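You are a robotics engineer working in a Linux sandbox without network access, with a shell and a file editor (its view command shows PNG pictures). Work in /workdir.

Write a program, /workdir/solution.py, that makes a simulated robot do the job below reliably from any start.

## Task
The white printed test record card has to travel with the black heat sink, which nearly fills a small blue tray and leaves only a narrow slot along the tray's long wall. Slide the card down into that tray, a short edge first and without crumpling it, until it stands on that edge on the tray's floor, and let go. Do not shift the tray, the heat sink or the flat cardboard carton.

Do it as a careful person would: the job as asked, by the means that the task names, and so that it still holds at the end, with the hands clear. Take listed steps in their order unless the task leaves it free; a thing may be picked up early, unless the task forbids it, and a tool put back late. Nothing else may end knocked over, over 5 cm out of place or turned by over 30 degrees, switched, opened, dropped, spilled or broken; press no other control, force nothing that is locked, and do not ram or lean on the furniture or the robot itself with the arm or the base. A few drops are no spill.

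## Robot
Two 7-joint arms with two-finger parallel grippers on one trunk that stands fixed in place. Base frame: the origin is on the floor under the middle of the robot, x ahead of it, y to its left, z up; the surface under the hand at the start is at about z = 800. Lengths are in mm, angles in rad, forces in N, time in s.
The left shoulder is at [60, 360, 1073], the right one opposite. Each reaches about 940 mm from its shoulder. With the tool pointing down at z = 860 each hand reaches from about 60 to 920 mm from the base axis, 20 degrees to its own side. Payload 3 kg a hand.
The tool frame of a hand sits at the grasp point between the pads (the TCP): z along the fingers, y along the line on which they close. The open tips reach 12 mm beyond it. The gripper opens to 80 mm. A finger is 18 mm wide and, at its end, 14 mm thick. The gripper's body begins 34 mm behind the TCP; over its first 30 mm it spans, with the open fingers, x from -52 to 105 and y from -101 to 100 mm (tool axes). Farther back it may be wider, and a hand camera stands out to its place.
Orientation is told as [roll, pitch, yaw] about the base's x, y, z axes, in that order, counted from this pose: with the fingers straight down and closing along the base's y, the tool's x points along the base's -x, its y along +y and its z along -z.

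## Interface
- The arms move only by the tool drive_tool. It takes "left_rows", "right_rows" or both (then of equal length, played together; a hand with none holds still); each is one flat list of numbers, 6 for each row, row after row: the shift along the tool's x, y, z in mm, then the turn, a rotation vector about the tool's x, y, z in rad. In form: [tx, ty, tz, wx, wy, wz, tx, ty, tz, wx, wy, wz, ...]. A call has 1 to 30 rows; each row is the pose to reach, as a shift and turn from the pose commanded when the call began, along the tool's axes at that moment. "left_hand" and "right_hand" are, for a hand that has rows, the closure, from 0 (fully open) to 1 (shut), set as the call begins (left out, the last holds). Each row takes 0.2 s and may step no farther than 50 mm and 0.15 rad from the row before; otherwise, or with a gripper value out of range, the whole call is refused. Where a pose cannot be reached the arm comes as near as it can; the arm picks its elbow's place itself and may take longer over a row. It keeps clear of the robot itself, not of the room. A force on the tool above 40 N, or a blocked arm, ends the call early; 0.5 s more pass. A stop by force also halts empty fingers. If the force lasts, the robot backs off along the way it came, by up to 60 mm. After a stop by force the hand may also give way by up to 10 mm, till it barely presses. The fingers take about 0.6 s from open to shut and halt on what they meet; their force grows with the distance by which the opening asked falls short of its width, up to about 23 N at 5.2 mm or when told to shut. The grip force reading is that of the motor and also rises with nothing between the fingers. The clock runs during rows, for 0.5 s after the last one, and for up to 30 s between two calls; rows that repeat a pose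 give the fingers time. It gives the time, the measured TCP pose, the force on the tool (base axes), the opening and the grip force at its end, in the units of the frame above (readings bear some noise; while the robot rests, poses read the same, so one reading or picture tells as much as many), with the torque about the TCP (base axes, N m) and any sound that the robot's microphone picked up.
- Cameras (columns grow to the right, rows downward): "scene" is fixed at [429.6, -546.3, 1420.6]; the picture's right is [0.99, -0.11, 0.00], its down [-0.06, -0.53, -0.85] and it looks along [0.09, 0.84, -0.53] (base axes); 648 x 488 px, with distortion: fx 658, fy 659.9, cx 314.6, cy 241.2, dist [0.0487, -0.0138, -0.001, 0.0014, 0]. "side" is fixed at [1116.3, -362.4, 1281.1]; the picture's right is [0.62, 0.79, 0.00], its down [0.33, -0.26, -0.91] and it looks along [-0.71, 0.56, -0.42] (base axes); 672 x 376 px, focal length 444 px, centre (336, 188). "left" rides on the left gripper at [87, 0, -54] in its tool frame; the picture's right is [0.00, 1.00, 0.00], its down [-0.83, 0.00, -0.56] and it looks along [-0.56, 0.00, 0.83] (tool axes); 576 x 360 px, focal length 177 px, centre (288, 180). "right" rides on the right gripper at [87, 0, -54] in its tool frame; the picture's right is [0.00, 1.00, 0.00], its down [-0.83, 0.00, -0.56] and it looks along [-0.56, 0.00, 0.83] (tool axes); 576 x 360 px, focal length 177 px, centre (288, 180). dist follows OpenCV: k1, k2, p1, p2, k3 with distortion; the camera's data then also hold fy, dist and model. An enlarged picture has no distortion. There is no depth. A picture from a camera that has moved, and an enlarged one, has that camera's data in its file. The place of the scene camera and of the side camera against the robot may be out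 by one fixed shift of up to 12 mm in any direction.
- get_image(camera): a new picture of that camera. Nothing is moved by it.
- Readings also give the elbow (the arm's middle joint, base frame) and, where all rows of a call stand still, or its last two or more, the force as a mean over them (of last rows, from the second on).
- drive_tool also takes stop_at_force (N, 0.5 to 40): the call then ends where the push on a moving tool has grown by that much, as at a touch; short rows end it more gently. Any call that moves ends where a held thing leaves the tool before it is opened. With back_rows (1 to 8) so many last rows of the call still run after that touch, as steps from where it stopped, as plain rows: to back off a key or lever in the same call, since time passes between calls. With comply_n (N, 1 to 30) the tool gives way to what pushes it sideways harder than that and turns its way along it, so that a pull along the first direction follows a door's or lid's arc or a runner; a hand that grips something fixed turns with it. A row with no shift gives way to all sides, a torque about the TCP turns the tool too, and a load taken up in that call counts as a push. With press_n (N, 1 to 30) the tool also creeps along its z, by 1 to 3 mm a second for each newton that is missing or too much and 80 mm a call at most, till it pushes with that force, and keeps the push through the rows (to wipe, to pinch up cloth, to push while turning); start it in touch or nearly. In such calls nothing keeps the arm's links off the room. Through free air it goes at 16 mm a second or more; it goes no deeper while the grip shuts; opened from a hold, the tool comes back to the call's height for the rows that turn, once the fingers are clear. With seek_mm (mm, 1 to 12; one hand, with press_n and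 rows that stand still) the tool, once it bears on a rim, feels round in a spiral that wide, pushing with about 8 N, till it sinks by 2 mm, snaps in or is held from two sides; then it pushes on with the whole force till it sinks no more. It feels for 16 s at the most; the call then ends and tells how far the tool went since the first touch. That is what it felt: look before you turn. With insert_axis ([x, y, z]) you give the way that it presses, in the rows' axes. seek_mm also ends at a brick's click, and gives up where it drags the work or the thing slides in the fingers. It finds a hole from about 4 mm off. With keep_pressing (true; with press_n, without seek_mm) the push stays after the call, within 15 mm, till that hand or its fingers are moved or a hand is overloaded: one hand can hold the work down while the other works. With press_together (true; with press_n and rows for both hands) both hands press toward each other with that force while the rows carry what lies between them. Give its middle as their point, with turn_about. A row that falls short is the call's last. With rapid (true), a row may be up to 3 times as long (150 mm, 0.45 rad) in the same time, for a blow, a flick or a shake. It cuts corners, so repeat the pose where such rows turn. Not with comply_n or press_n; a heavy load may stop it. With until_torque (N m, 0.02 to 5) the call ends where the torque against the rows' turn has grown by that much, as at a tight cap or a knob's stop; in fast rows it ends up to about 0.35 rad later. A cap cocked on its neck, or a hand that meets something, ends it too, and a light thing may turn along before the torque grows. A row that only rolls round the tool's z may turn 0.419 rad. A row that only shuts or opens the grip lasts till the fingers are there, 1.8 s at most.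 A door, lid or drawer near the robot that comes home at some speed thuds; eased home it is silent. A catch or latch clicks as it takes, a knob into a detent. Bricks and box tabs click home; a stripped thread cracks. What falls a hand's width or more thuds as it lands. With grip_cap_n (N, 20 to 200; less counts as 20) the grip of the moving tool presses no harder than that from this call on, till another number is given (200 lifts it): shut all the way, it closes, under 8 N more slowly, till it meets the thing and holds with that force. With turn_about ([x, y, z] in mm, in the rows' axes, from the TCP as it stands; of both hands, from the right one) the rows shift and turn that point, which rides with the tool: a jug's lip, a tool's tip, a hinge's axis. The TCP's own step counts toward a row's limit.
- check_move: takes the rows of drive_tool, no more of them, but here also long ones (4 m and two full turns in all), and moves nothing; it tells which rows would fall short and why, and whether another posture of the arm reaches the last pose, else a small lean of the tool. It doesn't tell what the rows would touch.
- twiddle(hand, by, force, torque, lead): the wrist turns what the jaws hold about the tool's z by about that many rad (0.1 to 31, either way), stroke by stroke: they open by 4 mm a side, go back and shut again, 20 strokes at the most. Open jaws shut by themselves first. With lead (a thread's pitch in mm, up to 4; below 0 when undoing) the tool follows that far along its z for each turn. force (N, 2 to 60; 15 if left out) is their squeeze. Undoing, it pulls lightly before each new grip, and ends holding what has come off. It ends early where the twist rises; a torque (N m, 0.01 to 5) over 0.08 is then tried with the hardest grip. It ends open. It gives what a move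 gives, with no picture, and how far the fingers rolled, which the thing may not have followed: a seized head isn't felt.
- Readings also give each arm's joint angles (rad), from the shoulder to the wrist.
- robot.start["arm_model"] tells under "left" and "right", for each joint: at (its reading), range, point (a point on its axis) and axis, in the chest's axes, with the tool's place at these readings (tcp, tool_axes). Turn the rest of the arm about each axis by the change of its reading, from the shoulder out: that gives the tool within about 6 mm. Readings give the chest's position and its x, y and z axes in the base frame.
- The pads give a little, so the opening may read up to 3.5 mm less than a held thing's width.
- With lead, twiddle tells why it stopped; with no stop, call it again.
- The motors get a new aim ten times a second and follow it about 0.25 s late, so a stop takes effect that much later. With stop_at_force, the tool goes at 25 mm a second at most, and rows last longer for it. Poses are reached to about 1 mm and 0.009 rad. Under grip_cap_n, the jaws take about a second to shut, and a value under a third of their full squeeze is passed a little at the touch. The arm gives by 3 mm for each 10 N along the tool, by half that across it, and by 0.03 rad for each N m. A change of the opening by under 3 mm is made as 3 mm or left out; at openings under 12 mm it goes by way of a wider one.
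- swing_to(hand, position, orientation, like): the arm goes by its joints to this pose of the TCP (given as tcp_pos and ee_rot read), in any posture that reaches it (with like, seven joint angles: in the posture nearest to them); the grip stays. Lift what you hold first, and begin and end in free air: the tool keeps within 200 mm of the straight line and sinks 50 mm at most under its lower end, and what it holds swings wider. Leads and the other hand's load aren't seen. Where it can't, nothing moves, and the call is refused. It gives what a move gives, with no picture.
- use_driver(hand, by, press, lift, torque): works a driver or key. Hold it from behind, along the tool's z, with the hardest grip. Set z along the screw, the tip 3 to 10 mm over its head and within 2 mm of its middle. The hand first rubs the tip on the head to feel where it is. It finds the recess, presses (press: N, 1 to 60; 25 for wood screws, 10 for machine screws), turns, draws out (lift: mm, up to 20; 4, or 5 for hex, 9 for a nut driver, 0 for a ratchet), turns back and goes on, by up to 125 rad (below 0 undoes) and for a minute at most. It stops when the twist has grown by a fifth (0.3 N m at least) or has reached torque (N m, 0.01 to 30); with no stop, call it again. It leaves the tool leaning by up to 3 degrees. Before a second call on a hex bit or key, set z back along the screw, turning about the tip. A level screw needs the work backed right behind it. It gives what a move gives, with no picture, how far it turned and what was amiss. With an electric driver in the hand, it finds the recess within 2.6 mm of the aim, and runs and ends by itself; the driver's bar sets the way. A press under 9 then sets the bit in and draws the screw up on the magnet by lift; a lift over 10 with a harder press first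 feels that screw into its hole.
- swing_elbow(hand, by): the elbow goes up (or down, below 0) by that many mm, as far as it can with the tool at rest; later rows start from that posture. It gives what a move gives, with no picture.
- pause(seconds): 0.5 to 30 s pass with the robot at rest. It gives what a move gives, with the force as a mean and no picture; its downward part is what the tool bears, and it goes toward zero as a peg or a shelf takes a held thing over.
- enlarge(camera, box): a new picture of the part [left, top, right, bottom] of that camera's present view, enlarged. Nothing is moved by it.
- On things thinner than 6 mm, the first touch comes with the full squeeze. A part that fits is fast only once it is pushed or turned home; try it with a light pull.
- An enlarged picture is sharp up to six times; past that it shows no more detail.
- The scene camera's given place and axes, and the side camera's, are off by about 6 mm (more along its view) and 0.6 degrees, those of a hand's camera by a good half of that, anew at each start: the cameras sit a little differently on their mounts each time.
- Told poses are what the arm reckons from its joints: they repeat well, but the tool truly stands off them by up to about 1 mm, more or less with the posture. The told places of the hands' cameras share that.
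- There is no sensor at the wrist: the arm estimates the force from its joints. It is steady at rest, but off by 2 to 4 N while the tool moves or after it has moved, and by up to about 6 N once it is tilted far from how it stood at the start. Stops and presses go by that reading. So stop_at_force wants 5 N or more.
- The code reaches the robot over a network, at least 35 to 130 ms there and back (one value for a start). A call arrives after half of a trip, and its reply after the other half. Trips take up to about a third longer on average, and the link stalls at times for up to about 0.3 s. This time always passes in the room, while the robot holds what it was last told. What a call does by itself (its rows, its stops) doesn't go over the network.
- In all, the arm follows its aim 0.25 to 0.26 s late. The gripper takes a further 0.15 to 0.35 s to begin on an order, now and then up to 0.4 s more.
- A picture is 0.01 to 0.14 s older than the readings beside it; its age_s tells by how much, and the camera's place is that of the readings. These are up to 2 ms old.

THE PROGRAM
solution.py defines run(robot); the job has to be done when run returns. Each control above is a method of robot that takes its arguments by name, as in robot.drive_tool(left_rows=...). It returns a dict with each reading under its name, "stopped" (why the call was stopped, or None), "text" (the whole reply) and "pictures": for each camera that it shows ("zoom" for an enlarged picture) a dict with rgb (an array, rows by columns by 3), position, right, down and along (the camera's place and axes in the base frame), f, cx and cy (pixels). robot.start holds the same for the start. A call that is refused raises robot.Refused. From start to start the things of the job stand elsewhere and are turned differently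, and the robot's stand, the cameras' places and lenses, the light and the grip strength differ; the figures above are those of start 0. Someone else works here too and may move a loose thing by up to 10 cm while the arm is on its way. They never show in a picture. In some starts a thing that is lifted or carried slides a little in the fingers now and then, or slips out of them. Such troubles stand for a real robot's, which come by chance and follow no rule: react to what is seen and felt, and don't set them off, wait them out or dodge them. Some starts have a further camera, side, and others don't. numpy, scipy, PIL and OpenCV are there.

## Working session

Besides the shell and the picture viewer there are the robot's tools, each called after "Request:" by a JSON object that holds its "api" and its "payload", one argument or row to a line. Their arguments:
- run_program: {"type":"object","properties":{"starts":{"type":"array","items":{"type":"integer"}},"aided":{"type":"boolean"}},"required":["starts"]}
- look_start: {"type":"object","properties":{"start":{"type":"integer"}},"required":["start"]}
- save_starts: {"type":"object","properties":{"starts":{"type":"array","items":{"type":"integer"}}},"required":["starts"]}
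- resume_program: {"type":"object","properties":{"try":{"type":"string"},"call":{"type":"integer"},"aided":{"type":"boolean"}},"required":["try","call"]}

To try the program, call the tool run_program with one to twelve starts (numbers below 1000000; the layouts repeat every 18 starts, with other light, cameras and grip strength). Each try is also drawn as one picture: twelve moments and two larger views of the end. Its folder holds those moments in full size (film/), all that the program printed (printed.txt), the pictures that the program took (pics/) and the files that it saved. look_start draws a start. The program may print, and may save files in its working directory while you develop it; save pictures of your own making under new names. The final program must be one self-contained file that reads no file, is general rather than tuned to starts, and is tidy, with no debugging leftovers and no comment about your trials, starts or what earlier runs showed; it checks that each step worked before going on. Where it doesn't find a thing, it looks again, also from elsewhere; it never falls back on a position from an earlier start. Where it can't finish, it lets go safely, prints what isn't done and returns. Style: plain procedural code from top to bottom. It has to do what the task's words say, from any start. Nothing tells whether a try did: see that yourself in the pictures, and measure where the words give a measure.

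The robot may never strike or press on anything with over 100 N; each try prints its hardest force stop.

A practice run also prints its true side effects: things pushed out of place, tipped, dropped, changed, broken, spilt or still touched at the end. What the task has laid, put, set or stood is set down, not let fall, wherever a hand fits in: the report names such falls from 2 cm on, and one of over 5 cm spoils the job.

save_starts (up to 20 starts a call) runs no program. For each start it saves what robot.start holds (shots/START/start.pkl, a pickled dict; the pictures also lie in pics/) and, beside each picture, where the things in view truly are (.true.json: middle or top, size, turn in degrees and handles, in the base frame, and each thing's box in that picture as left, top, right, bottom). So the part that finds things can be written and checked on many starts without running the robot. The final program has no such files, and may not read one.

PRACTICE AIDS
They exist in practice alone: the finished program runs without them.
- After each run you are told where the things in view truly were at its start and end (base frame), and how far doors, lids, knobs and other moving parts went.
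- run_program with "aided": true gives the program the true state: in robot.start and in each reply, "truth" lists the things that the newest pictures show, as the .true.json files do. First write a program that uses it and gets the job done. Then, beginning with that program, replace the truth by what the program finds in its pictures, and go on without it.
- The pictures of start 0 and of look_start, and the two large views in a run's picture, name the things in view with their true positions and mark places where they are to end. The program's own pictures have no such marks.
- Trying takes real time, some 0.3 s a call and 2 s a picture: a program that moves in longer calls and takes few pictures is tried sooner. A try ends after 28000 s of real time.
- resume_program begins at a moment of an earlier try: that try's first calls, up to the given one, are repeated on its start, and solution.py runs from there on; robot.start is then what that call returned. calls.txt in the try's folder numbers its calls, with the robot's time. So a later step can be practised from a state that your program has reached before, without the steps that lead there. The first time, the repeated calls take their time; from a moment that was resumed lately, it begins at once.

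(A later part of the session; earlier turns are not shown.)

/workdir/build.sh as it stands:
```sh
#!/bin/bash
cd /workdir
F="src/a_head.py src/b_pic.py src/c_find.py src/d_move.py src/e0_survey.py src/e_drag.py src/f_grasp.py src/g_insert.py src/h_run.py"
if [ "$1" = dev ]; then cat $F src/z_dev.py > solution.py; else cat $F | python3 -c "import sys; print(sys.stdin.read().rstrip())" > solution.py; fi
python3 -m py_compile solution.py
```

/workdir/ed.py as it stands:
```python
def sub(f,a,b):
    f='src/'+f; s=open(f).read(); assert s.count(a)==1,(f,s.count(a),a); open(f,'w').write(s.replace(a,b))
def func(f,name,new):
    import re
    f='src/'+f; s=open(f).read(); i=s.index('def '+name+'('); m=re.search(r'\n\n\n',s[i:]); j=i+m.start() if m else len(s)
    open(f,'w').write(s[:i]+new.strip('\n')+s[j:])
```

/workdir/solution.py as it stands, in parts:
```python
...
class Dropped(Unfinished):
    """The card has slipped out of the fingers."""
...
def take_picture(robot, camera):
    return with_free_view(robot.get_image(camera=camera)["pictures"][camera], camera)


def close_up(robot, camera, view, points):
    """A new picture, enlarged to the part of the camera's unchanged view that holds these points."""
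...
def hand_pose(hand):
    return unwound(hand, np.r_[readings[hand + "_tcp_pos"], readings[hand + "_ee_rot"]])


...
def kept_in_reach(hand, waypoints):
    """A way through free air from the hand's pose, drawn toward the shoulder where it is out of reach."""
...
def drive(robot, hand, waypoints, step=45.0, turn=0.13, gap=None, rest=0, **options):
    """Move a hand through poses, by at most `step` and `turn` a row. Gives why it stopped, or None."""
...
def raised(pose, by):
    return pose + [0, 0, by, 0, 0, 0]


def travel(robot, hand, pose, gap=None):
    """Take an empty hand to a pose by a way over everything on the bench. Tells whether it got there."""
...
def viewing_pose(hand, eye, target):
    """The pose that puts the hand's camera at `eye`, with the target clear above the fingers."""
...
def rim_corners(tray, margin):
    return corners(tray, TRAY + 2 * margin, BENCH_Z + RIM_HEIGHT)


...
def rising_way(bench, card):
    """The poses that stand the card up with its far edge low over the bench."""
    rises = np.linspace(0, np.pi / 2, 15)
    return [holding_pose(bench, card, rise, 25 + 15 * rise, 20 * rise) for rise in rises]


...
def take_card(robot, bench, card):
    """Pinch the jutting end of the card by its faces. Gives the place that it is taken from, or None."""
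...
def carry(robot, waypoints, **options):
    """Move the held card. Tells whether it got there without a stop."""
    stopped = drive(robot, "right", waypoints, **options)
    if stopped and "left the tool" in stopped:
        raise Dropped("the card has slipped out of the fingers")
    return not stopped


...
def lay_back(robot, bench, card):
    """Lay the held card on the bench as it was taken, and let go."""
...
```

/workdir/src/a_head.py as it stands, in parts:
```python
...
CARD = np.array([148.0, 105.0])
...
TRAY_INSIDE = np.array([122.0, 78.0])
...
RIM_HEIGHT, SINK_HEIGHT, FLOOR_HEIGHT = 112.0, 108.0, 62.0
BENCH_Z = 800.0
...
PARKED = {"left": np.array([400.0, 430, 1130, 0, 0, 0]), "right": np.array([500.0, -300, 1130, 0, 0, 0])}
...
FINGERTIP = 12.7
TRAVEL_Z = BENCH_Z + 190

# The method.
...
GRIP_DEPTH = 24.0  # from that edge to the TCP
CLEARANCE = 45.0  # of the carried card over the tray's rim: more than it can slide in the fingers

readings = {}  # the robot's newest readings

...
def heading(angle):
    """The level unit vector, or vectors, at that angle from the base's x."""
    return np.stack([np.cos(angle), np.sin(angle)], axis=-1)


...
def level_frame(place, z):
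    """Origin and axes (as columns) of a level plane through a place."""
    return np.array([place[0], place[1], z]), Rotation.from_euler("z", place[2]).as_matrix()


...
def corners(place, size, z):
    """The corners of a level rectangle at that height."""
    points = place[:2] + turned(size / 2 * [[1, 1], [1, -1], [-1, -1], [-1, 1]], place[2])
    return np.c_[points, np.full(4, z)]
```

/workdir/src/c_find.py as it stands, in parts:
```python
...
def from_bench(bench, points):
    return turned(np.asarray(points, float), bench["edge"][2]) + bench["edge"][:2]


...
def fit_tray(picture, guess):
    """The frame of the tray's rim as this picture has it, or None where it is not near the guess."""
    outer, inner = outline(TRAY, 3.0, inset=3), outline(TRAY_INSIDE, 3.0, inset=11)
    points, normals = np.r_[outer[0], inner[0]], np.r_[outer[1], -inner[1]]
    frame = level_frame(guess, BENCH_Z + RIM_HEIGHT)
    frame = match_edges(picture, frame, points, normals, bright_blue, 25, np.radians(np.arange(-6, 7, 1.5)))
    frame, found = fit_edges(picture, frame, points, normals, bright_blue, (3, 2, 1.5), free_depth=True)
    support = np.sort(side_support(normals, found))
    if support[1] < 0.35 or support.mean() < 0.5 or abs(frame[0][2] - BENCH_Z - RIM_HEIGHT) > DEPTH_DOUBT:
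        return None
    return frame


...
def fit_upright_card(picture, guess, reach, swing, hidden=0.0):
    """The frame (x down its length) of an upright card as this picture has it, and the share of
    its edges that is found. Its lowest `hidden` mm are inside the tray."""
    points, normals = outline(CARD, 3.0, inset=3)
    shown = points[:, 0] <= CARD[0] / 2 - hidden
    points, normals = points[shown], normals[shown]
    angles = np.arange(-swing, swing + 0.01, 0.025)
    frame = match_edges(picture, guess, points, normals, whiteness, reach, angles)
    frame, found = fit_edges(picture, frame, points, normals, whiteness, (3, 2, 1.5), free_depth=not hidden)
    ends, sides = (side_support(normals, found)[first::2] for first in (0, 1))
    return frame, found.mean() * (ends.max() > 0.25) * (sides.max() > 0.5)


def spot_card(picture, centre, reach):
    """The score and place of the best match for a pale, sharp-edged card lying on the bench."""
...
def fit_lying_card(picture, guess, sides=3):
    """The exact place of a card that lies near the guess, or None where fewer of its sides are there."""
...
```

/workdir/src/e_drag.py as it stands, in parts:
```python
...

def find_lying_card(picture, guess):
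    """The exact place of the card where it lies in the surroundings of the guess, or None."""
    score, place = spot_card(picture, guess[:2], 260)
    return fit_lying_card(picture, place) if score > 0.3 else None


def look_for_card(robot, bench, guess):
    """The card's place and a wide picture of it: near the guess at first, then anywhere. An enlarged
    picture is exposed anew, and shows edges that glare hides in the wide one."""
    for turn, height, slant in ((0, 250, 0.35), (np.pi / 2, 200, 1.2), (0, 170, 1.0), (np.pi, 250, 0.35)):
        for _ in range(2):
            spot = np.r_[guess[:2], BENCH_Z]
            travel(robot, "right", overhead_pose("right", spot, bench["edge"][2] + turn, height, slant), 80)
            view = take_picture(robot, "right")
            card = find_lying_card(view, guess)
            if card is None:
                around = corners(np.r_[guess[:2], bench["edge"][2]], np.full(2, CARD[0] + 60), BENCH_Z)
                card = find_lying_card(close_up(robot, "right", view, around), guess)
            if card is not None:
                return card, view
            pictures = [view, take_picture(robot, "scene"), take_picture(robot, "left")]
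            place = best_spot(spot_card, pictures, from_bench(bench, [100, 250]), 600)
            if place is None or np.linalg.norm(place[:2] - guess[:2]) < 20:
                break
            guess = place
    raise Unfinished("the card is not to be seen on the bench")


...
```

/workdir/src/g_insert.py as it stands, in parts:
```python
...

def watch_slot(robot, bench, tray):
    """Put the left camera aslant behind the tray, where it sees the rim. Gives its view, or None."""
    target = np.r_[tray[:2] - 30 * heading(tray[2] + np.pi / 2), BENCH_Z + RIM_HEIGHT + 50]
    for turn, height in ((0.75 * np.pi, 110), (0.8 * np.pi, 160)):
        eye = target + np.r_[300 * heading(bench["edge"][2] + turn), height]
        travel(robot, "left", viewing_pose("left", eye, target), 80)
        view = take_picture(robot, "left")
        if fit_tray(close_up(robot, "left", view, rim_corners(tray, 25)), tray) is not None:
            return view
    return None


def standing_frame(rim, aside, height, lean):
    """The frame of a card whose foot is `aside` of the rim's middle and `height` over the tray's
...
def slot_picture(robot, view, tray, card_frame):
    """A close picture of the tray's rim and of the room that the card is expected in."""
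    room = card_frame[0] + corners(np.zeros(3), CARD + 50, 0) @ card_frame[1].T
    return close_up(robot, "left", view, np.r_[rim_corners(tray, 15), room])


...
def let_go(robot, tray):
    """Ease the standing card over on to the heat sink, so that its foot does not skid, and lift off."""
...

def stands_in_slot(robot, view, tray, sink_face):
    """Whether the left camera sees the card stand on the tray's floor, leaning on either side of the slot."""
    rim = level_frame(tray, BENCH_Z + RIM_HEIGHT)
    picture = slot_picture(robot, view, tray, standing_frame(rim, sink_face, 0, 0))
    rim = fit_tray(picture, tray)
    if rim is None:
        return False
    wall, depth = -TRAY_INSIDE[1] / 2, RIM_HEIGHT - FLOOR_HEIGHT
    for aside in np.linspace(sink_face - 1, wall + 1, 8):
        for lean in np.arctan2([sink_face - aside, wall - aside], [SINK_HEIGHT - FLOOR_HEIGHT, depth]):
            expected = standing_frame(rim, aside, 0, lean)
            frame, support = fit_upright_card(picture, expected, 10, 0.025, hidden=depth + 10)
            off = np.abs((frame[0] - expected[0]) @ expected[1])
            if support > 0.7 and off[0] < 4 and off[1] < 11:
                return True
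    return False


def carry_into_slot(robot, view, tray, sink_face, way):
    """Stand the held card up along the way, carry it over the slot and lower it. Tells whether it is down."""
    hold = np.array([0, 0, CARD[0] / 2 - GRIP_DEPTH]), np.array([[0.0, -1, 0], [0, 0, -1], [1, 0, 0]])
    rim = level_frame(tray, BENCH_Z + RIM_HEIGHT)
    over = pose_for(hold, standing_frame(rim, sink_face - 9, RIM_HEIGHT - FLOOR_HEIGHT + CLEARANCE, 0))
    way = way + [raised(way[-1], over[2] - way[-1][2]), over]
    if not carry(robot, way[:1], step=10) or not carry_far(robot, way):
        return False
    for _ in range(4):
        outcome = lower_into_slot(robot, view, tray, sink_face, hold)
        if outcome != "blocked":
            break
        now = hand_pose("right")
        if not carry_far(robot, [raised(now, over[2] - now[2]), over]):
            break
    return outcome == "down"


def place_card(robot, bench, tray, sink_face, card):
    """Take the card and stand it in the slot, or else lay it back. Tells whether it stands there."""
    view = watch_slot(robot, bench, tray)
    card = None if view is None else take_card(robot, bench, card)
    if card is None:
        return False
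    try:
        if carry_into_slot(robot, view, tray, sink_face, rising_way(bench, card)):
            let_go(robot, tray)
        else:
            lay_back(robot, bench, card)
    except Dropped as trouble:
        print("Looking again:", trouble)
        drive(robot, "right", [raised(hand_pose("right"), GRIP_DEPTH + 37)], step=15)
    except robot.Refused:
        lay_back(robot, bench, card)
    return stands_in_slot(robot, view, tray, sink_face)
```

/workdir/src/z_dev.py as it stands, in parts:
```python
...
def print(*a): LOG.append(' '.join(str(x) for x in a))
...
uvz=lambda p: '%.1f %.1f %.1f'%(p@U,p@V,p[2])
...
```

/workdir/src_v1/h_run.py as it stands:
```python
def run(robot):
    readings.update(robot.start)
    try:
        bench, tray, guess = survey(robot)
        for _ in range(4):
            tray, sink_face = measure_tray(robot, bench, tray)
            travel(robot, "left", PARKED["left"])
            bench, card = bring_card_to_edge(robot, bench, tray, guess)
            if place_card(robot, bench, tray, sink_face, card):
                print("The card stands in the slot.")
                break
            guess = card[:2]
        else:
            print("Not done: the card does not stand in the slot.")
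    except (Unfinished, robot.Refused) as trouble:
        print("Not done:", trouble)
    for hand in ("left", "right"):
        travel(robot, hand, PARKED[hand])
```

```bash
cd /workdir && cp -r src src_v2 && cat > p7.py <<'EOF'
from ed import *
sub('a_head.py','TRAVEL_Z = BENCH_Z + 190\n','TRAVEL_Z = BENCH_Z + 250  # over the top of the card once it stands in the tray\n')
sub('a_head.py','''more than it can slide in the fingers
''','''more than it can slide in the fingers
SLOT_VIEWS = ((0.75 * np.pi, 110), (0.8 * np.pi, 160))  # bearing from the bench's edge, and height
''')
sub('c_find.py','(3, 2, 1.5), free_depth=not hidden)','(3, 2, 1.5), free_depth=True)')
func('e_drag.py','find_lying_card','''
def find_lying_card(picture, bench, guess):
    """The exact place of the card in the surroundings of the guess, or None. A corner of the pale
    bench is not taken for it."""
    score, place = spot_card(picture, guess[:2], 260)
    card = fit_lying_card(picture, place) if score > 0.3 else None
    if card is None:
        return None
    bench_corners = from_bench(bench, [[bench["left"], 0], [bench["right"], 0]])
    apart = np.linalg.norm(corners(card, CARD, BENCH_Z)[:, None, :2] - bench_corners, axis=-1)
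    return card if apart.min() > 30 else None
''')
sub('e_drag.py','find_lying_card(view, guess)','find_lying_card(view, bench, guess)')
sub('e_drag.py','around), guess)','around), bench, guess)')
func('g_insert.py','watch_slot','''
def watch_slot(robot, bench, tray, bearing, height):
    """Put the left camera aslant behind the tray, where it sees rim and card. Gives its view."""
    target = np.r_[tray[:2] - 30 * heading(tray[2] + np.pi / 2), BENCH_Z + RIM_HEIGHT + 50]
    eye = target + np.r_[300 * heading(bench["edge"][2] + bearing), height]
    travel(robot, "left", viewing_pose("left", eye, target), 80)
    return take_picture(robot, "left")
''')
s=open('src/g_insert.py').read()
i=s.index('def stands_in_slot'); j=s.index('def carry_into_slot'); k=s.index('def place_card')
s=s[:i]+s[j:k]+'''def place_card(robot, bench, tray, sink_face, card):
    """Take the card and stand it in the slot, or else lay it back."""
    for bearing, height in SLOT_VIEWS:
        view = watch_slot(robot, bench, tray, bearing, height)
        if fit_tray(close_up(robot, "left", view, rim_corners(tray, 25)), tray) is not None:
            break
    else:
        return
    card = take_card(robot, bench, card)
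    if card is None:
        return
    try:
        if carry_into_slot(robot, view, tray, sink_face, rising_way(bench, card)):
            let_go(robot, tray)
        else:
            lay_back(robot, bench, card)
    except Dropped as trouble:
        print("Looking again:", trouble)
        drive(robot, "right", [raised(hand_pose("right"), GRIP_DEPTH + 37)], step=15)
    except robot.Refused:
        lay_back(robot, bench, card)


def shows_standing_card(picture, rim, sink_face):
    """Whether the picture has the card on the tray's floor, leaning on either side of the slot."""
    wall, depth = -TRAY_INSIDE[1] / 2, RIM_HEIGHT - FLOOR_HEIGHT
    for aside in np.linspace(sink_face - 1, wall + 1, 10):
        for lean in np.arctan2([sink_face - aside, wall - aside], [SINK_HEIGHT - FLOOR_HEIGHT, depth]):
            expected = standing_frame(rim, aside, 0, lean)
            frame, support = fit_upright_card(picture, expected, 10, 0.025, hidden=depth + 10)
            off = np.abs((frame[0] - expected[0]) @ expected[1])
            if support > 0.7 and np.all(off < [4, 11, 8]):
                return True
    return False


def stands_in_slot(robot, bench, tray, sink_face):
    """Whether the left camera, from one viewpoint or the other, sees the card stand in the slot."""
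    expected = standing_frame(level_frame(tray, BENCH_Z + RIM_HEIGHT), sink_face, 0, 0)
    for bearing, height in SLOT_VIEWS:
        picture = slot_picture(robot, watch_slot(robot, bench, tray, bearing, height), tray, expected)
        rim = fit_tray(picture, tray)
        if rim is not None and shows_standing_card(picture, rim, sink_face):
            return True
    return False


'''
open('src/g_insert.py','w').write(s)
sub('h_run.py','''            if place_card(robot, bench, tray, sink_face, card):
''','''            place_card(robot, bench, tray, sink_face, card)
            travel(robot, "right", PARKED["right"])
            if stands_in_slot(robot, bench, tray, sink_face):
''')
EOF
python3 p7.py && ./build.sh dev && python3 - <<'EOF'
# rehearsal build: the first check of the finished job is made to miss, and the card is let fall on some starts
s=open('/workdir/solution.py').read()
s+='''
_ssc=shows_standing_card
def shows_standing_card(*a):
    o=_ssc(*a); print('    TEXT forced miss of the standing card, seen:',o); return False
'''
open('/workdir/solution.py','w').write(s)
EOF
```

```text
(no output)
```

Request:
{"api": "run_program", "payload": {
  "starts": [1094,1080,1096,1088,1083],
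  "aided": true
}}

```text
start 1094: the program ran to its end; ended at 207 s after 112 calls; force stops 0; side effects: none; picture: runs/032_start1094/film.png
truly, at the start (base frame, mm): test record card middle [684.0, 257.0, 800.0], turned 103.0 degrees; small box top [494.0, 190.0, 862.0], turned -45.0 degrees; heat sink middle [499.0, 195.0, 885.0], turned -45.0 degrees; small blue tray middle [494.0, 190.0, 885.0], turned -45.0 degrees; flat carton middle [491.0, 188.0, 829.0], turned -45.0 degrees; steel pin middle [880.0, 82.0, 804.0], turned -45.0 degrees
truly, at the end (base frame, mm): test record card middle [480.0, 175.0, 936.0], turned -135.0 degrees; small box top [494.0, 190.0, 862.0], turned -45.0 degrees; heat sink middle [499.0, 195.0, 885.0], turned -45.0 degrees; small blue tray middle [494.0, 190.0, 885.0], turned -45.0 degrees; flat carton middle [491.0, 188.0, 829.0], turned -45.0 degrees
    OUTCOME down
    TEXT forced miss of the standing card, seen: True
    TEXT forced miss of the standing card, seen: True
    sink None
    lying card None
     TEXT ['right hand out of reach, approached as far as the arm can:
     TEXT ['right hand out of reach, approached as far as the arm can:
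     TEXT ['right hand out of reach, approached as far as the arm can:
    lying card None
    lying card None
     TEXT ['right hand out of reach, approached as far as the arm can:
     TEXT ['right hand out of reach, approached as far as the arm can:
    lying card None
    lying card None
Not done: the card is not to be seen on the bench

start 1080: the program ran to its end; ended at 147 s after 79 calls; force stops 0; side effects: none; picture: runs/032_start1080/film.png
truly, at the start (base frame, mm): test record card middle [682.0, 21.0, 800.0], turned 64.0 degrees; small box top [483.0, 200.0, 862.0], turned -45.0 degrees; heat sink middle [488.0, 205.0, 885.0], turned -45.0 degrees; small blue tray middle [483.0, 200.0, 885.0], turned -45.0 degrees; flat carton middle [481.0, 198.0, 829.0], turned -45.0 degrees; parts bin middle [813.0, 467.0, 863.0], turned -45.0 degrees; steel pin middle [870.0, 92.0, 804.0], turned -45.0 degrees
truly, at the end (base frame, mm): test record card middle [468.0, 186.0, 936.0], turned -135.0 degrees; heat sink middle [488.0, 205.0, 885.0], turned -45.0 degrees; small blue tray middle [483.0, 200.0, 885.0], turned -45.0 degrees; flat carton middle [481.0, 198.0, 829.0], turned -45.0 degrees
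    OUTCOME down
    TEXT forced miss of the standing card, seen: True
    TEXT forced miss of the standing card, seen: True
    sink None
    lying card None
Not done: the card is not to be seen on the bench

start 1096: the program ran to its end; ended at 219 s after 112 calls; force stops 0; side effects: none; picture: runs/032_start1096/film.png
truly, at the start (base frame, mm): test record card middle [914.0, -129.0, 800.0], turned -45.0 degrees; small box top [686.0, 121.0, 862.0], turned -45.0 degrees; heat sink middle [691.0, 126.0, 885.0], turned -45.0 degrees; small blue tray middle [686.0, 121.0, 885.0], turned -45.0 degrees; flat carton middle [684.0, 118.0, 829.0], turned -45.0 degrees
truly, at the end (base frame, mm): test record card middle [669.0, 106.0, 936.0], turned -135.0 degrees; small box top [686.0, 121.0, 862.0], turned -45.0 degrees
    OUTCOME down
    TEXT forced miss of the standing card, seen: True
    TEXT forced miss of the standing card, seen: True
    lying card None
    lying card None
    lying card None
    lying card None
    lying card None
    lying card None
    lying card None
Not done: the card is not to be seen on the bench

start 1088: the program ran to its end; ended at 163 s after 86 calls; force stops 0; side effects: none; picture: runs/032_start1088/film.png
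truly, at the start (base frame, mm): test record card middle [845.0, -175.0, 800.0], turned 57.0 degrees; small box top [546.0, 51.0, 862.0], turned -45.0 degrees; heat sink middle [551.0, 56.0, 885.0], turned -45.0 degrees; small blue tray middle [546.0, 51.0, 885.0], turned -45.0 degrees; flat carton middle [544.0, 49.0, 829.0], turned -45.0 degrees
truly, at the end (base frame, mm): test record card middle [531.0, 36.0, 936.0], turned -135.0 degrees; small box top [546.0, 51.0, 862.0], turned -45.0 degrees; small blue tray middle [546.0, 51.0, 885.0], turned -45.0 degrees; heat sink middle [551.0, 56.0, 885.0], turned -45.0 degrees
    OUTCOME down
    TEXT forced miss of the standing card, seen: True
    TEXT forced miss of the standing card, seen: True
    lying card None
Not done: the card is not to be seen on the bench

start 1083: the program ran to its end; ended at 174 s after 95 calls; force stops 0; side effects: none; picture: runs/032_start1083/film.png
truly, at the start (base frame, mm): test record card middle [811.0, -122.0, 800.0], turned -127.0 degrees; small box top [469.0, 144.0, 862.0], turned -45.0 degrees; heat sink middle [474.0, 149.0, 885.0], turned -45.0 degrees; small blue tray middle [469.0, 144.0, 885.0], turned -45.0 degrees; flat carton middle [467.0, 141.0, 829.0], turned -45.0 degrees; parts bin middle [778.0, 431.0, 863.0], turned -45.0 degrees; steel pin middle [856.0, 35.0, 804.0], turned -45.0 degrees
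truly, at the end (base frame, mm): test record card middle [455.0, 129.0, 936.0], turned 45.0 degrees; small box top [469.0, 144.0, 862.0], turned -45.0 degrees; heat sink middle [474.0, 149.0, 885.0], turned -45.0 degrees; small blue tray middle [469.0, 144.0, 885.0], turned -45.0 degrees; flat carton middle [467.0, 141.0, 829.0], turned -45.0 degrees; blue screw tray middle [651.0, 580.0, 831.0], turned -45.0 degrees
    lying card None
    OUTCOME down
    TEXT forced miss of the standing card, seen: True
    TEXT forced miss of the standing card, seen: True
    lying card None
Not done: the card is not to be seen on the bench
```

```bash
cd /workdir && cp cand_v2.py solution.py && md5sum solution.py
```

```text
6bd9e3fbd859d188a2b5522775073cee  solution.py
```

```bash
cd /workdir && grep -B1 "TEXT \[" runs/032_start1094/log.txt | sed -E 's/ q \[[^]]*\] el [0-9]+//' | cut -c1-260 | head -12; ./build.sh dev && python3 - <<'EOF'
s=open('/workdir/solution.py').read()
s+='''
_cf=carry_far; _once=[True]
def carry_far(robot,way):
    if _once[0]:
        _once[0]=False
        way=kept_in_reach('right',way); share=[0.25,0.55,0.7,0.85,0.95,1.0][int(abs(way[-1][0]))%6]
        carry(robot,way[:int(len(way)*share)],step=25)
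        print('    TEXT rehearsed drop at',share,uvz(hand_pose('right')[:3]))
        drive(robot,'right',[hand_pose('right')],gap=12,rest=4); drive(robot,'right',[hand_pose('right')],gap=0,rest=4)
        raise Dropped('rehearsal')
    return _cf(robot,way)
'''
open('/workdir/solution.py','w').write(s)
EOF
```

```text
  drive e149.2/1.349 r t=163.6 uvz 15.7 413.8 1045.0 [ 0.002  0.108 -0.572] F [-1.4, 0.7, 0.6] gap 80.1 
     TEXT ['right hand out of reach, approached as far as the arm can: row 2 (row 2: the arm would meet the other arm; short by 4.0 mm and 0.0 rad)']
--
  drive e34.3/0.003 r t=179.8 uvz -36.1 393.6 980.3 [ 0.002 -0.318 -0.431] F [-1.4, 0.5, -1.9] gap 80.1 
     TEXT ['right hand out of reach, approached as far as the arm can: row 17 (row 17: the arm would meet the other arm; short by 35.0 mm and 0.0 rad)']
  drive e34.7/0.003 r t=180.5 uvz -36.1 393.4 980.7 [ 0.002 -0.316 -0.431] F [-1.4, 0.5, -1.7] gap 80.1 
     TEXT ['right hand out of reach, approached as far as the arm can: row 1 (row 1: the arm would meet the other arm; short by 34.0 mm and 0.0 rad)']
--
  drive e65.7/1.163 r t=192.8 uvz -2.5 405.5 1049.9 [-0.004 -0.082  1.185] F [-2.4, 1.0, -0.1] gap 80.1 
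     TEXT ['right hand out of reach, approached as far as the arm can: row 3 (row 3: the arm would meet the other arm; short by 3.0 mm and 0.122 rad)']
  drive e59.9/1.051 r t=194.8 uvz -1.3 405.7 1044.1 [-0.002 -0.07   1.297] F [-0.9, 1.8, 1.5] gap 80.1 
     TEXT ['right hand out of reach, approached as far as the arm can: row 2 (row 2: the arm would meet the other arm; short by 5.0 mm and 0.087 rad)']
```

Request:
{"api": "run_program", "payload": {
  "starts": [1260,1261,1263,1265,1266,1268,1269,1272,1275,1277],
  "aided": true
}}

```text
start 1260: the program ran to its end; ended at 168 s after 94 calls; force stops 0; side effects: none; picture: runs/033_start1260/film.png
truly, at the start (base frame, mm): test record card middle [682.0, 21.0, 800.0], turned 64.0 degrees; small box top [483.0, 200.0, 862.0], turned -45.0 degrees; heat sink middle [488.0, 205.0, 885.0], turned -45.0 degrees; small blue tray middle [483.0, 200.0, 885.0], turned -45.0 degrees; flat carton middle [481.0, 198.0, 829.0], turned -45.0 degrees
truly, at the end (base frame, mm): test record card middle [466.0, 186.0, 936.0], turned 45.0 degrees; small box top [483.0, 200.0, 862.0], turned -45.0 degrees; heat sink middle [488.0, 205.0, 885.0], turned -45.0 degrees; small blue tray middle [483.0, 200.0, 885.0], turned -45.0 degrees; flat carton middle [481.0, 198.0, 829.0], turned -45.0 degrees
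    TEXT rehearsed drop at 0.85 347.4 473.3 1082.1
     TEXT ['heard: thud']
    OUTCOME down
The card stands in the slot.

start 1261: the program ran to its end; ended at 154 s after 94 calls; force stops 0; side effects: none; picture: runs/033_start1261/film.png
truly, at the start (base frame, mm): test record card middle [815.0, -213.0, 800.0], turned 174.0 degrees; small box top [648.0, 153.0, 862.0], turned -45.0 degrees; heat sink middle [653.0, 158.0, 885.0], turned -45.0 degrees; small blue tray middle [648.0, 153.0, 885.0], turned -45.0 degrees; flat carton middle [646.0, 151.0, 829.0], turned -45.0 degrees; parts bin middle [813.0, 467.0, 863.0], turned -45.0 degrees
truly, at the end (base frame, mm): test record card middle [633.0, 139.0, 936.0], turned 45.0 degrees; small box top [648.0, 153.0, 862.0], turned -45.0 degrees; heat sink middle [653.0, 158.0, 885.0], turned -45.0 degrees; small blue tray middle [648.0, 153.0, 885.0], turned -45.0 degrees
    TEXT rehearsed drop at 0.7 616.5 485.5 1045.0
     TEXT ['heard: thud']
    OUTCOME down
The card stands in the slot.

start 1263: the program ran to its end; ended at 178 s after 110 calls; force stops 0; side effects: none; picture: runs/033_start1263/film.png
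truly, at the start (base frame, mm): test record card middle [811.0, -122.0, 800.0], turned -127.0 degrees; small box top [469.0, 144.0, 862.0], turned -45.0 degrees; heat sink middle [474.0, 149.0, 885.0], turned -45.0 degrees; small blue tray middle [469.0, 144.0, 885.0], turned -45.0 degrees; flat carton middle [467.0, 141.0, 829.0], turned -45.0 degrees; parts bin middle [778.0, 431.0, 863.0], turned -45.0 degrees
truly, at the end (base frame, mm): test record card middle [454.0, 129.0, 936.0], turned -135.0 degrees; small box top [469.0, 144.0, 862.0], turned -45.0 degrees; heat sink middle [474.0, 149.0, 885.0], turned -45.0 degrees; small blue tray middle [469.0, 144.0, 885.0], turned -45.0 degrees; flat carton middle [467.0, 141.0, 829.0], turned -45.0 degrees; blue screw tray middle [651.0, 580.0, 831.0], turned -45.0 degrees
    TEXT rehearsed drop at 0.55 613.3 442.1 971.8
    lying card None
    lying card None
    OUTCOME down
The card stands in the slot.

start 1265: the program ran to its end; ended at 143 s after 84 calls; force stops 0; side effects: none; picture: runs/033_start1265/film.png
truly, at the start (base frame, mm): test record card middle [742.0, -84.0, 800.0], turned -94.0 degrees; small box top [521.0, 162.0, 862.0], turned -45.0 degrees; heat sink middle [526.0, 167.0, 885.0], turned -45.0 degrees; small blue tray middle [521.0, 162.0, 885.0], turned -45.0 degrees; flat carton middle [519.0, 160.0, 829.0], turned -45.0 degrees; parts bin middle [813.0, 467.0, 863.0], turned -45.0 degrees
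truly, at the end (base frame, mm): test record card middle [506.0, 148.0, 936.0], turned 46.0 degrees; small box top [521.0, 162.0, 862.0], turned -45.0 degrees; heat sink middle [526.0, 167.0, 885.0], turned -45.0 degrees; small blue tray middle [521.0, 162.0, 885.0], turned -45.0 degrees; flat carton middle [519.0, 160.0, 829.0], turned -45.0 degrees
    TEXT rehearsed drop at 0.7 559.3 495.0 1080.1
     TEXT ['heard: thud']
    OUTCOME down
The card stands in the slot.

start 1266: the program ran to its end; ended at 172 s after 100 calls; force stops 0; side effects: none; picture: runs/033_start1266/film.png
truly, at the start (base frame, mm): test record card middle [803.0, -186.0, 800.0], turned 49.0 degrees; small box top [640.0, 74.0, 862.0], turned -45.0 degrees; heat sink middle [645.0, 79.0, 885.0], turned -45.0 degrees; small blue tray middle [640.0, 74.0, 885.0], turned -45.0 degrees; flat carton middle [638.0, 72.0, 829.0], turned -45.0 degrees
truly, at the end (base frame, mm): test record card middle [626.0, 59.0, 936.0], turned -135.0 degrees; small box top [640.0, 74.0, 862.0], turned -45.0 degrees; blue screw tray middle [686.0, 544.0, 831.0], turned -45.0 degrees
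    lying card None
    lying card None
    TEXT rehearsed drop at 0.7 648.1 440.2 1045.8
     TEXT ['heard: thud']
    OUTCOME down
The card stands in the slot.

start 1268: the program ran to its end; ended at 223 s after 115 calls; force stops 0; side effects: none; picture: runs/033_start1268/film.png
truly, at the start (base frame, mm): test record card middle [845.0, -175.0, 800.0], turned 57.0 degrees; small box top [546.0, 51.0, 862.0], turned -45.0 degrees; heat sink middle [551.0, 56.0, 885.0], turned -45.0 degrees; small blue tray middle [546.0, 51.0, 885.0], turned -45.0 degrees; flat carton middle [544.0, 49.0, 829.0], turned -45.0 degrees
truly, at the end (base frame, mm): test record card middle [532.0, 36.0, 936.0], turned 45.0 degrees; small box top [546.0, 51.0, 862.0], turned -45.0 degrees; small blue tray middle [546.0, 51.0, 885.0], turned -45.0 degrees; heat sink middle [551.0, 56.0, 885.0], turned -45.0 degrees
    TEXT rehearsed drop at 0.95 414.9 414.9 1081.9
    OUTCOME down
The card stands in the slot.

start 1269: the program ran to its end; ended at 121 s after 65 calls; force stops 0; side effects: none; picture: runs/033_start1269/film.png
truly, at the start (base frame, mm): test record card middle [849.0, -174.0, 800.0], turned 172.0 degrees; small box top [568.0, 116.0, 862.0], turned -45.0 degrees; heat sink middle [573.0, 121.0, 885.0], turned -45.0 degrees; small blue tray middle [568.0, 116.0, 885.0], turned -45.0 degrees; flat carton middle [566.0, 113.0, 829.0], turned -45.0 degrees
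truly, at the end (base frame, mm): test record card middle [534.0, 85.0, 933.0], turned -135.0 degrees; small box top [568.0, 116.0, 862.0], turned -45.0 degrees; heat sink middle [573.0, 121.0, 885.0], turned -45.0 degrees; small blue tray middle [568.0, 116.0, 885.0], turned -45.0 degrees
    lying card None
    lying card None
    TEXT rehearsed drop at 1.0 320.2 452.1 1082.0
     TEXT ['heard: thud']
The card stands in the slot.

start 1272: the program ran to its end; ended at 204 s after 110 calls; force stops 0; side effects: none; picture: runs/033_start1272/film.png
truly, at the start (base frame, mm): test record card middle [805.0, 40.0, 800.0], turned 66.0 degrees; small box top [547.0, 207.0, 862.0], turned -45.0 degrees; heat sink middle [552.0, 212.0, 885.0], turned -45.0 degrees; small blue tray middle [547.0, 207.0, 885.0], turned -45.0 degrees; flat carton middle [544.0, 205.0, 829.0], turned -45.0 degrees
truly, at the end (base frame, mm): test record card middle [531.0, 192.0, 936.0], turned 45.0 degrees; small box top [547.0, 207.0, 862.0], turned -45.0 degrees; heat sink middle [552.0, 212.0, 885.0], turned -45.0 degrees; small blue tray middle [547.0, 207.0, 885.0], turned -45.0 degrees; flat carton middle [544.0, 205.0, 829.0], turned -45.0 degrees
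    TEXT rehearsed drop at 0.85 386.6 517.1 1082.4
     TEXT ['heard: thud']
    OUTCOME down
The card stands in the slot.

start 1275: the program ran to its end; ended at 124 s after 63 calls; force stops 0; side effects: test card on the floor; test card was dropped, not set down; picture: runs/033_start1275/film.png
truly, at the start (base frame, mm): test record card middle [700.0, -23.0, 800.0], turned 50.0 degrees; small box top [460.0, 223.0, 862.0], turned -45.0 degrees; heat sink middle [465.0, 229.0, 885.0], turned -45.0 degrees; small blue tray middle [460.0, 223.0, 885.0], turned -45.0 degrees; flat carton middle [457.0, 221.0, 829.0], turned -45.0 degrees; parts bin middle [813.0, 467.0, 863.0], turned -45.0 degrees; blue screw tray middle [686.0, 615.0, 831.0], turned -45.0 degrees; steel pin middle [846.0, 115.0, 804.0], turned -45.0 degrees
truly, at the end (base frame, mm): test record card middle [549.0, -492.0, 0.0], turned -69.0 degrees; heat sink middle [465.0, 229.0, 885.0], turned -45.0 degrees; small blue tray middle [460.0, 223.0, 885.0], turned -45.0 degrees; flat carton middle [457.0, 221.0, 829.0], turned -45.0 degrees
    TEXT rehearsed drop at 0.25 488.0 361.0 899.7
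     TEXT ['heard: thud']
Not done: the card is not to be seen on the bench

start 1277: the program ran to its end; ended at 168 s after 85 calls; force stops 0; side effects: test card on the floor; test card was dropped, not set down; picture: runs/033_start1277/film.png
truly, at the start (base frame, mm): test record card middle [883.0, -145.0, 800.0], turned 73.0 degrees; small box top [573.0, 110.0, 862.0], turned -45.0 degrees; heat sink middle [578.0, 115.0, 885.0], turned -45.0 degrees; small blue tray middle [573.0, 110.0, 885.0], turned -45.0 degrees; flat carton middle [571.0, 108.0, 829.0], turned -45.0 degrees
truly, at the end (base frame, mm): test record card middle [555.0, -584.0, 0.0], turned -83.0 degrees; small box top [573.0, 110.0, 862.0], turned -45.0 degrees; heat sink middle [578.0, 115.0, 885.0], turned -45.0 degrees; small blue tray middle [573.0, 110.0, 885.0], turned -45.0 degrees
    TEXT rehearsed drop at 0.25 620.1 361.6 899.8
     TEXT ['heard: thud']
    lying card None
Not done: the card is not to be seen on the bench
```

```bash
cd /workdir && cp cand_v2.py solution.py && md5sum solution.py
```

```text
6bd9e3fbd859d188a2b5522775073cee  solution.py
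```

```bash
cd /workdir && for s in 1275 1277; do echo == $s; grep -A22 "rehearsed drop" runs/033_start$s/log.txt | sed -E 's/ q \[[^]]*\] el [0-9]+//' | cut -c1-150; done; for r in 010_start15 022_start374 022_start373; do echo == $r; grep -B1 -A3 -i "left the tool\|has left\|no longer" runs/$r/log.txt | sed -E 's/ q \[[^]]*\] el [0-9]+//' | cut -c1-220 | head -8; done
```

```text
== 1275
    TEXT rehearsed drop at 0.25 488.0 361.0 899.7
  drive e0.5/0.000 r t=47.7 uvz 488.2 361.5 899.8 [ 1.009 -0.005 -0.78 ] F [-0.4, 0.3, -1.1] gap 12.1 
  drive e0.1/0.000 r t=49.7 uvz 488.2 361.5 899.7 [ 1.009 -0.005 -0.78 ] F [-0.5, 0.3, -1.1] gap 0.0 
Looking again: rehearsal
  drive e0.8/0.000 r t=51.2 uvz 488.5 360.8 960.4 [ 1.009 -0.005 -0.78 ] F [-1.8, 2.5, -1.5] gap 0.0 
  drive e0.8/0.007 r t=55.4 uvz 566.0 140.8 1130.3 [ 0.004 -0.007 -0.002] F [0.0, -0.8, 0.2] gap 0.0 
  drive e0.5/0.003 l t=56.3 uvz 26.9 594.8 1096.8 [-0.002 -0.799 -1.576] F [1.8, -1.9, 2.3] gap 80.1 
    [get_image left] true card uvz 567 143 1066 yaw 127 tilt 90 z [992.0, 1140.0]
    [enlarge left] true card uvz 567 143 1066 yaw 127 tilt 90 z [992.0, 1140.0]
    tray 164.1 486.1 915.4 yaw -44.77
  drive e1.4/0.007 l t=58.3 uvz 6.7 570.1 1132.4 [ 0.002 -0.658 -1.408] F [2.4, -0.2, 0.6] gap 80.1 
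    [get_image left] true card uvz 567 143 1066 yaw 127 tilt 90 z [992.0, 1140.0]
    [enlarge left] true card uvz 567 143 1066 yaw 127 tilt 90 z [992.0, 1140.0]
    tray 164.4 485.2 915.4 yaw -44.70
  drive e2.1/0.007 l t=62.2 uvz 180.3 480.8 1051.6 [ 0.002  0.084 -0.794] F [0.8, 1.1, 0.2] gap 80.1 
    [get_image left] true card uvz 567 143 1066 yaw 125 tilt 90 z [992.0, 1140.0]
    [enlarge left] true card uvz 567 143 1066 yaw 126 tilt 90 z [992.0, 1140.0]
    tray 167.7 483.0 915.0 yaw -44.88
    sink 7.574398970784261
  drive e1.1/0.005 l t=65.5 uvz -20.4 587.3 1129.4 [-0.005  0.     0.003] F [0.5, -0.3, 0.9] gap 80.1 
  drive e1.9/0.004 r t=68.0 uvz 482.9 381.3 988.0 [-0.004  0.082 -0.784] F [-1.2, -2.0, -0.2] gap 79.6 
     TEXT ['heard: thud']
    [get_image right] true card uvz 736 40 0 yaw -69 tilt 180 z [0.0, 0.0]
== 1277
    TEXT rehearsed drop at 0.25 620.1 361.6 899.8
  drive e1.5/0.002 r t=90.5 uvz 618.9 362.5 899.8 [ 1.009  0.007 -0.771] F [2.3, -1.9, 4.0] gap 12.0 
  drive e0.0/0.000 r t=92.5 uvz 618.9 362.5 899.8 [ 1.009  0.007 -0.771] F [2.4, -1.9, 4.0] gap 0.0 
Looking again: rehearsal
  drive e0.7/0.002 r t=94.0 uvz 618.9 362.0 960.4 [ 1.007  0.007 -0.771] F [1.3, -3.2, 0.3] gap 0.0 
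  drive e1.6/0.006 r t=98.3 uvz 564.2 141.4 1130.5 [-0.002 -0.005 -0.006] F [1.4, 0.3, -0.3] gap 0.0 
  drive e0.2/0.001 l t=99.0 uvz 181.0 593.0 1096.7 [ 0.    -0.799 -1.569] F [1.8, 0.0, -0.3] gap 80.0 
    [get_image left] true card uvz 569 145 1066 yaw -161 tilt 90 z [992.0, 1141.0]
    [enlarge left] true card uvz 569 145 1066 yaw -162 tilt 90 z [992.0, 1141.0]
    tray 324.0 481.4 909.9 yaw -45.65
  drive e0.9/0.003 l t=101.4 uvz 161.6 567.8 1133.1 [ 0.002 -0.661 -1.408] F [1.6, 0.3, -1.0] gap 80.0 
    [get_image left] true card uvz 568 145 1066 yaw -163 tilt 90 z [992.0, 1141.0]
    [enlarge left] true card uvz 568 145 1066 yaw -162 tilt 90 z [992.0, 1141.0]
    tray 324.1 480.9 908.9 yaw -45.48
  drive e1.0/0.006 l t=105.2 uvz 335.9 481.3 1050.1 [-0.001  0.089 -0.786] F [-0.2, 1.7, 0.9] gap 80.0 
    [get_image left] true card uvz 568 145 1066 yaw -159 tilt 90 z [992.0, 1141.0]
    [enlarge left] true card uvz 568 145 1066 yaw -161 tilt 90 z [992.0, 1141.0]
    tray 323.0 481.6 908.6 yaw -45.35
    sink 7.244251268163899
  drive e1.9/0.004 l t=108.2 uvz -22.1 586.2 1128.4 [-0.004 -0.004  0.   ] F [0.2, -0.3, 2.3] gap 80.0 
  drive e1.7/0.005 r t=110.7 uvz 614.8 385.7 990.1 [ 0.005  0.08  -0.78 ] F [0.2, -1.5, 0.5] gap 80.0 
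     TEXT ['heard: thud']
    [get_image right] true card uvz 805 -21 0 yaw -83 tilt 180 z [0.0, 0.0]
== 010_start15
  drive e0.4/0.007 r t=55.7 uvz 529.8 340.8 824.7 [ 1.564  0.    -0.786] F [-2.2, 0.7, -2.2] gap 0.0 
  drive e363.3/0.015 r t=61.4 uvz 528.4 501.3 1064.5 [ 0.01   0.002 -0.771] F [-0.9, 0.0, -0.5] gap 0.0 stopped in row 21 (right hand): the held thing left the tool; the commanded pose is now the measured one
  drive e0.8/0.006 r t=66.4 uvz 529.3 341.3 824.7 [ 1.565 -0.004 -0.78 ] F [-2.3, -0.7, -2.6] gap 0.0 
  drive e0.6/0.003 r t=67.9 uvz 530.0 341.2 801.6 [ 1.574  0.    -0.778] F [-3.3, -1.1, 0.3] gap 0.0 
  drive e0.1/0.000 r t=70.1 uvz 529.9 341.1 801.5 [ 1.574  0.    -0.778] F [-3.1, -1.1, 0.2] gap 40.1 
== 022_start374
== 022_start373
```

```bash
cd /workdir && ls && cat build.sh && ./build.sh && wc solution.py && md5sum solution.py cand_v2.py && awk 'length>112' solution.py | head
```

```text
__pycache__
base_dev.py
build.sh
cand_v2.py
dev.py
e1.py
e2.py
e3.py
e4.py
e5.py
ed.py
exp_drag.py
exp_turn.py
good_v1.py
lib.py
lib0.py
mkset.py
mkzoom.py
mont.py
p1.py
p2.py
p3.py
p4.py
p5.py
p6.py
p7.py
pics
resume_tail.py
runs
shots
solution.py
src
src_bak_2017
src_bak_2215
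src_v1
src_v2
start0
summ.py
t1.py
t10.py
t11.py
t12.py
t13.py
t14.py
t15.py
t16.py
t2.py
t3.py
t4.py
t5.py
t6.py
t7.py
t8.py
t9.py
#!/bin/bash
cd /workdir
F="src/a_head.py src/b_pic.py src/c_find.py src/d_move.py src/e0_survey.py src/e_drag.py src/f_grasp.py src/g_insert.py src/h_run.py"
if [ "$1" = dev ]; then cat $F src/z_dev.py > solution.py; else cat $F | python3 -c "import sys; print(sys.stdin.read().rstrip())" > solution.py; fi
python3 -m py_compile solution.py
 1112  6926 53047 solution.py
c4a226ca59ffe292a098013f3a3eae4d  solution.py
6bd9e3fbd859d188a2b5522775073cee  cand_v2.py
```

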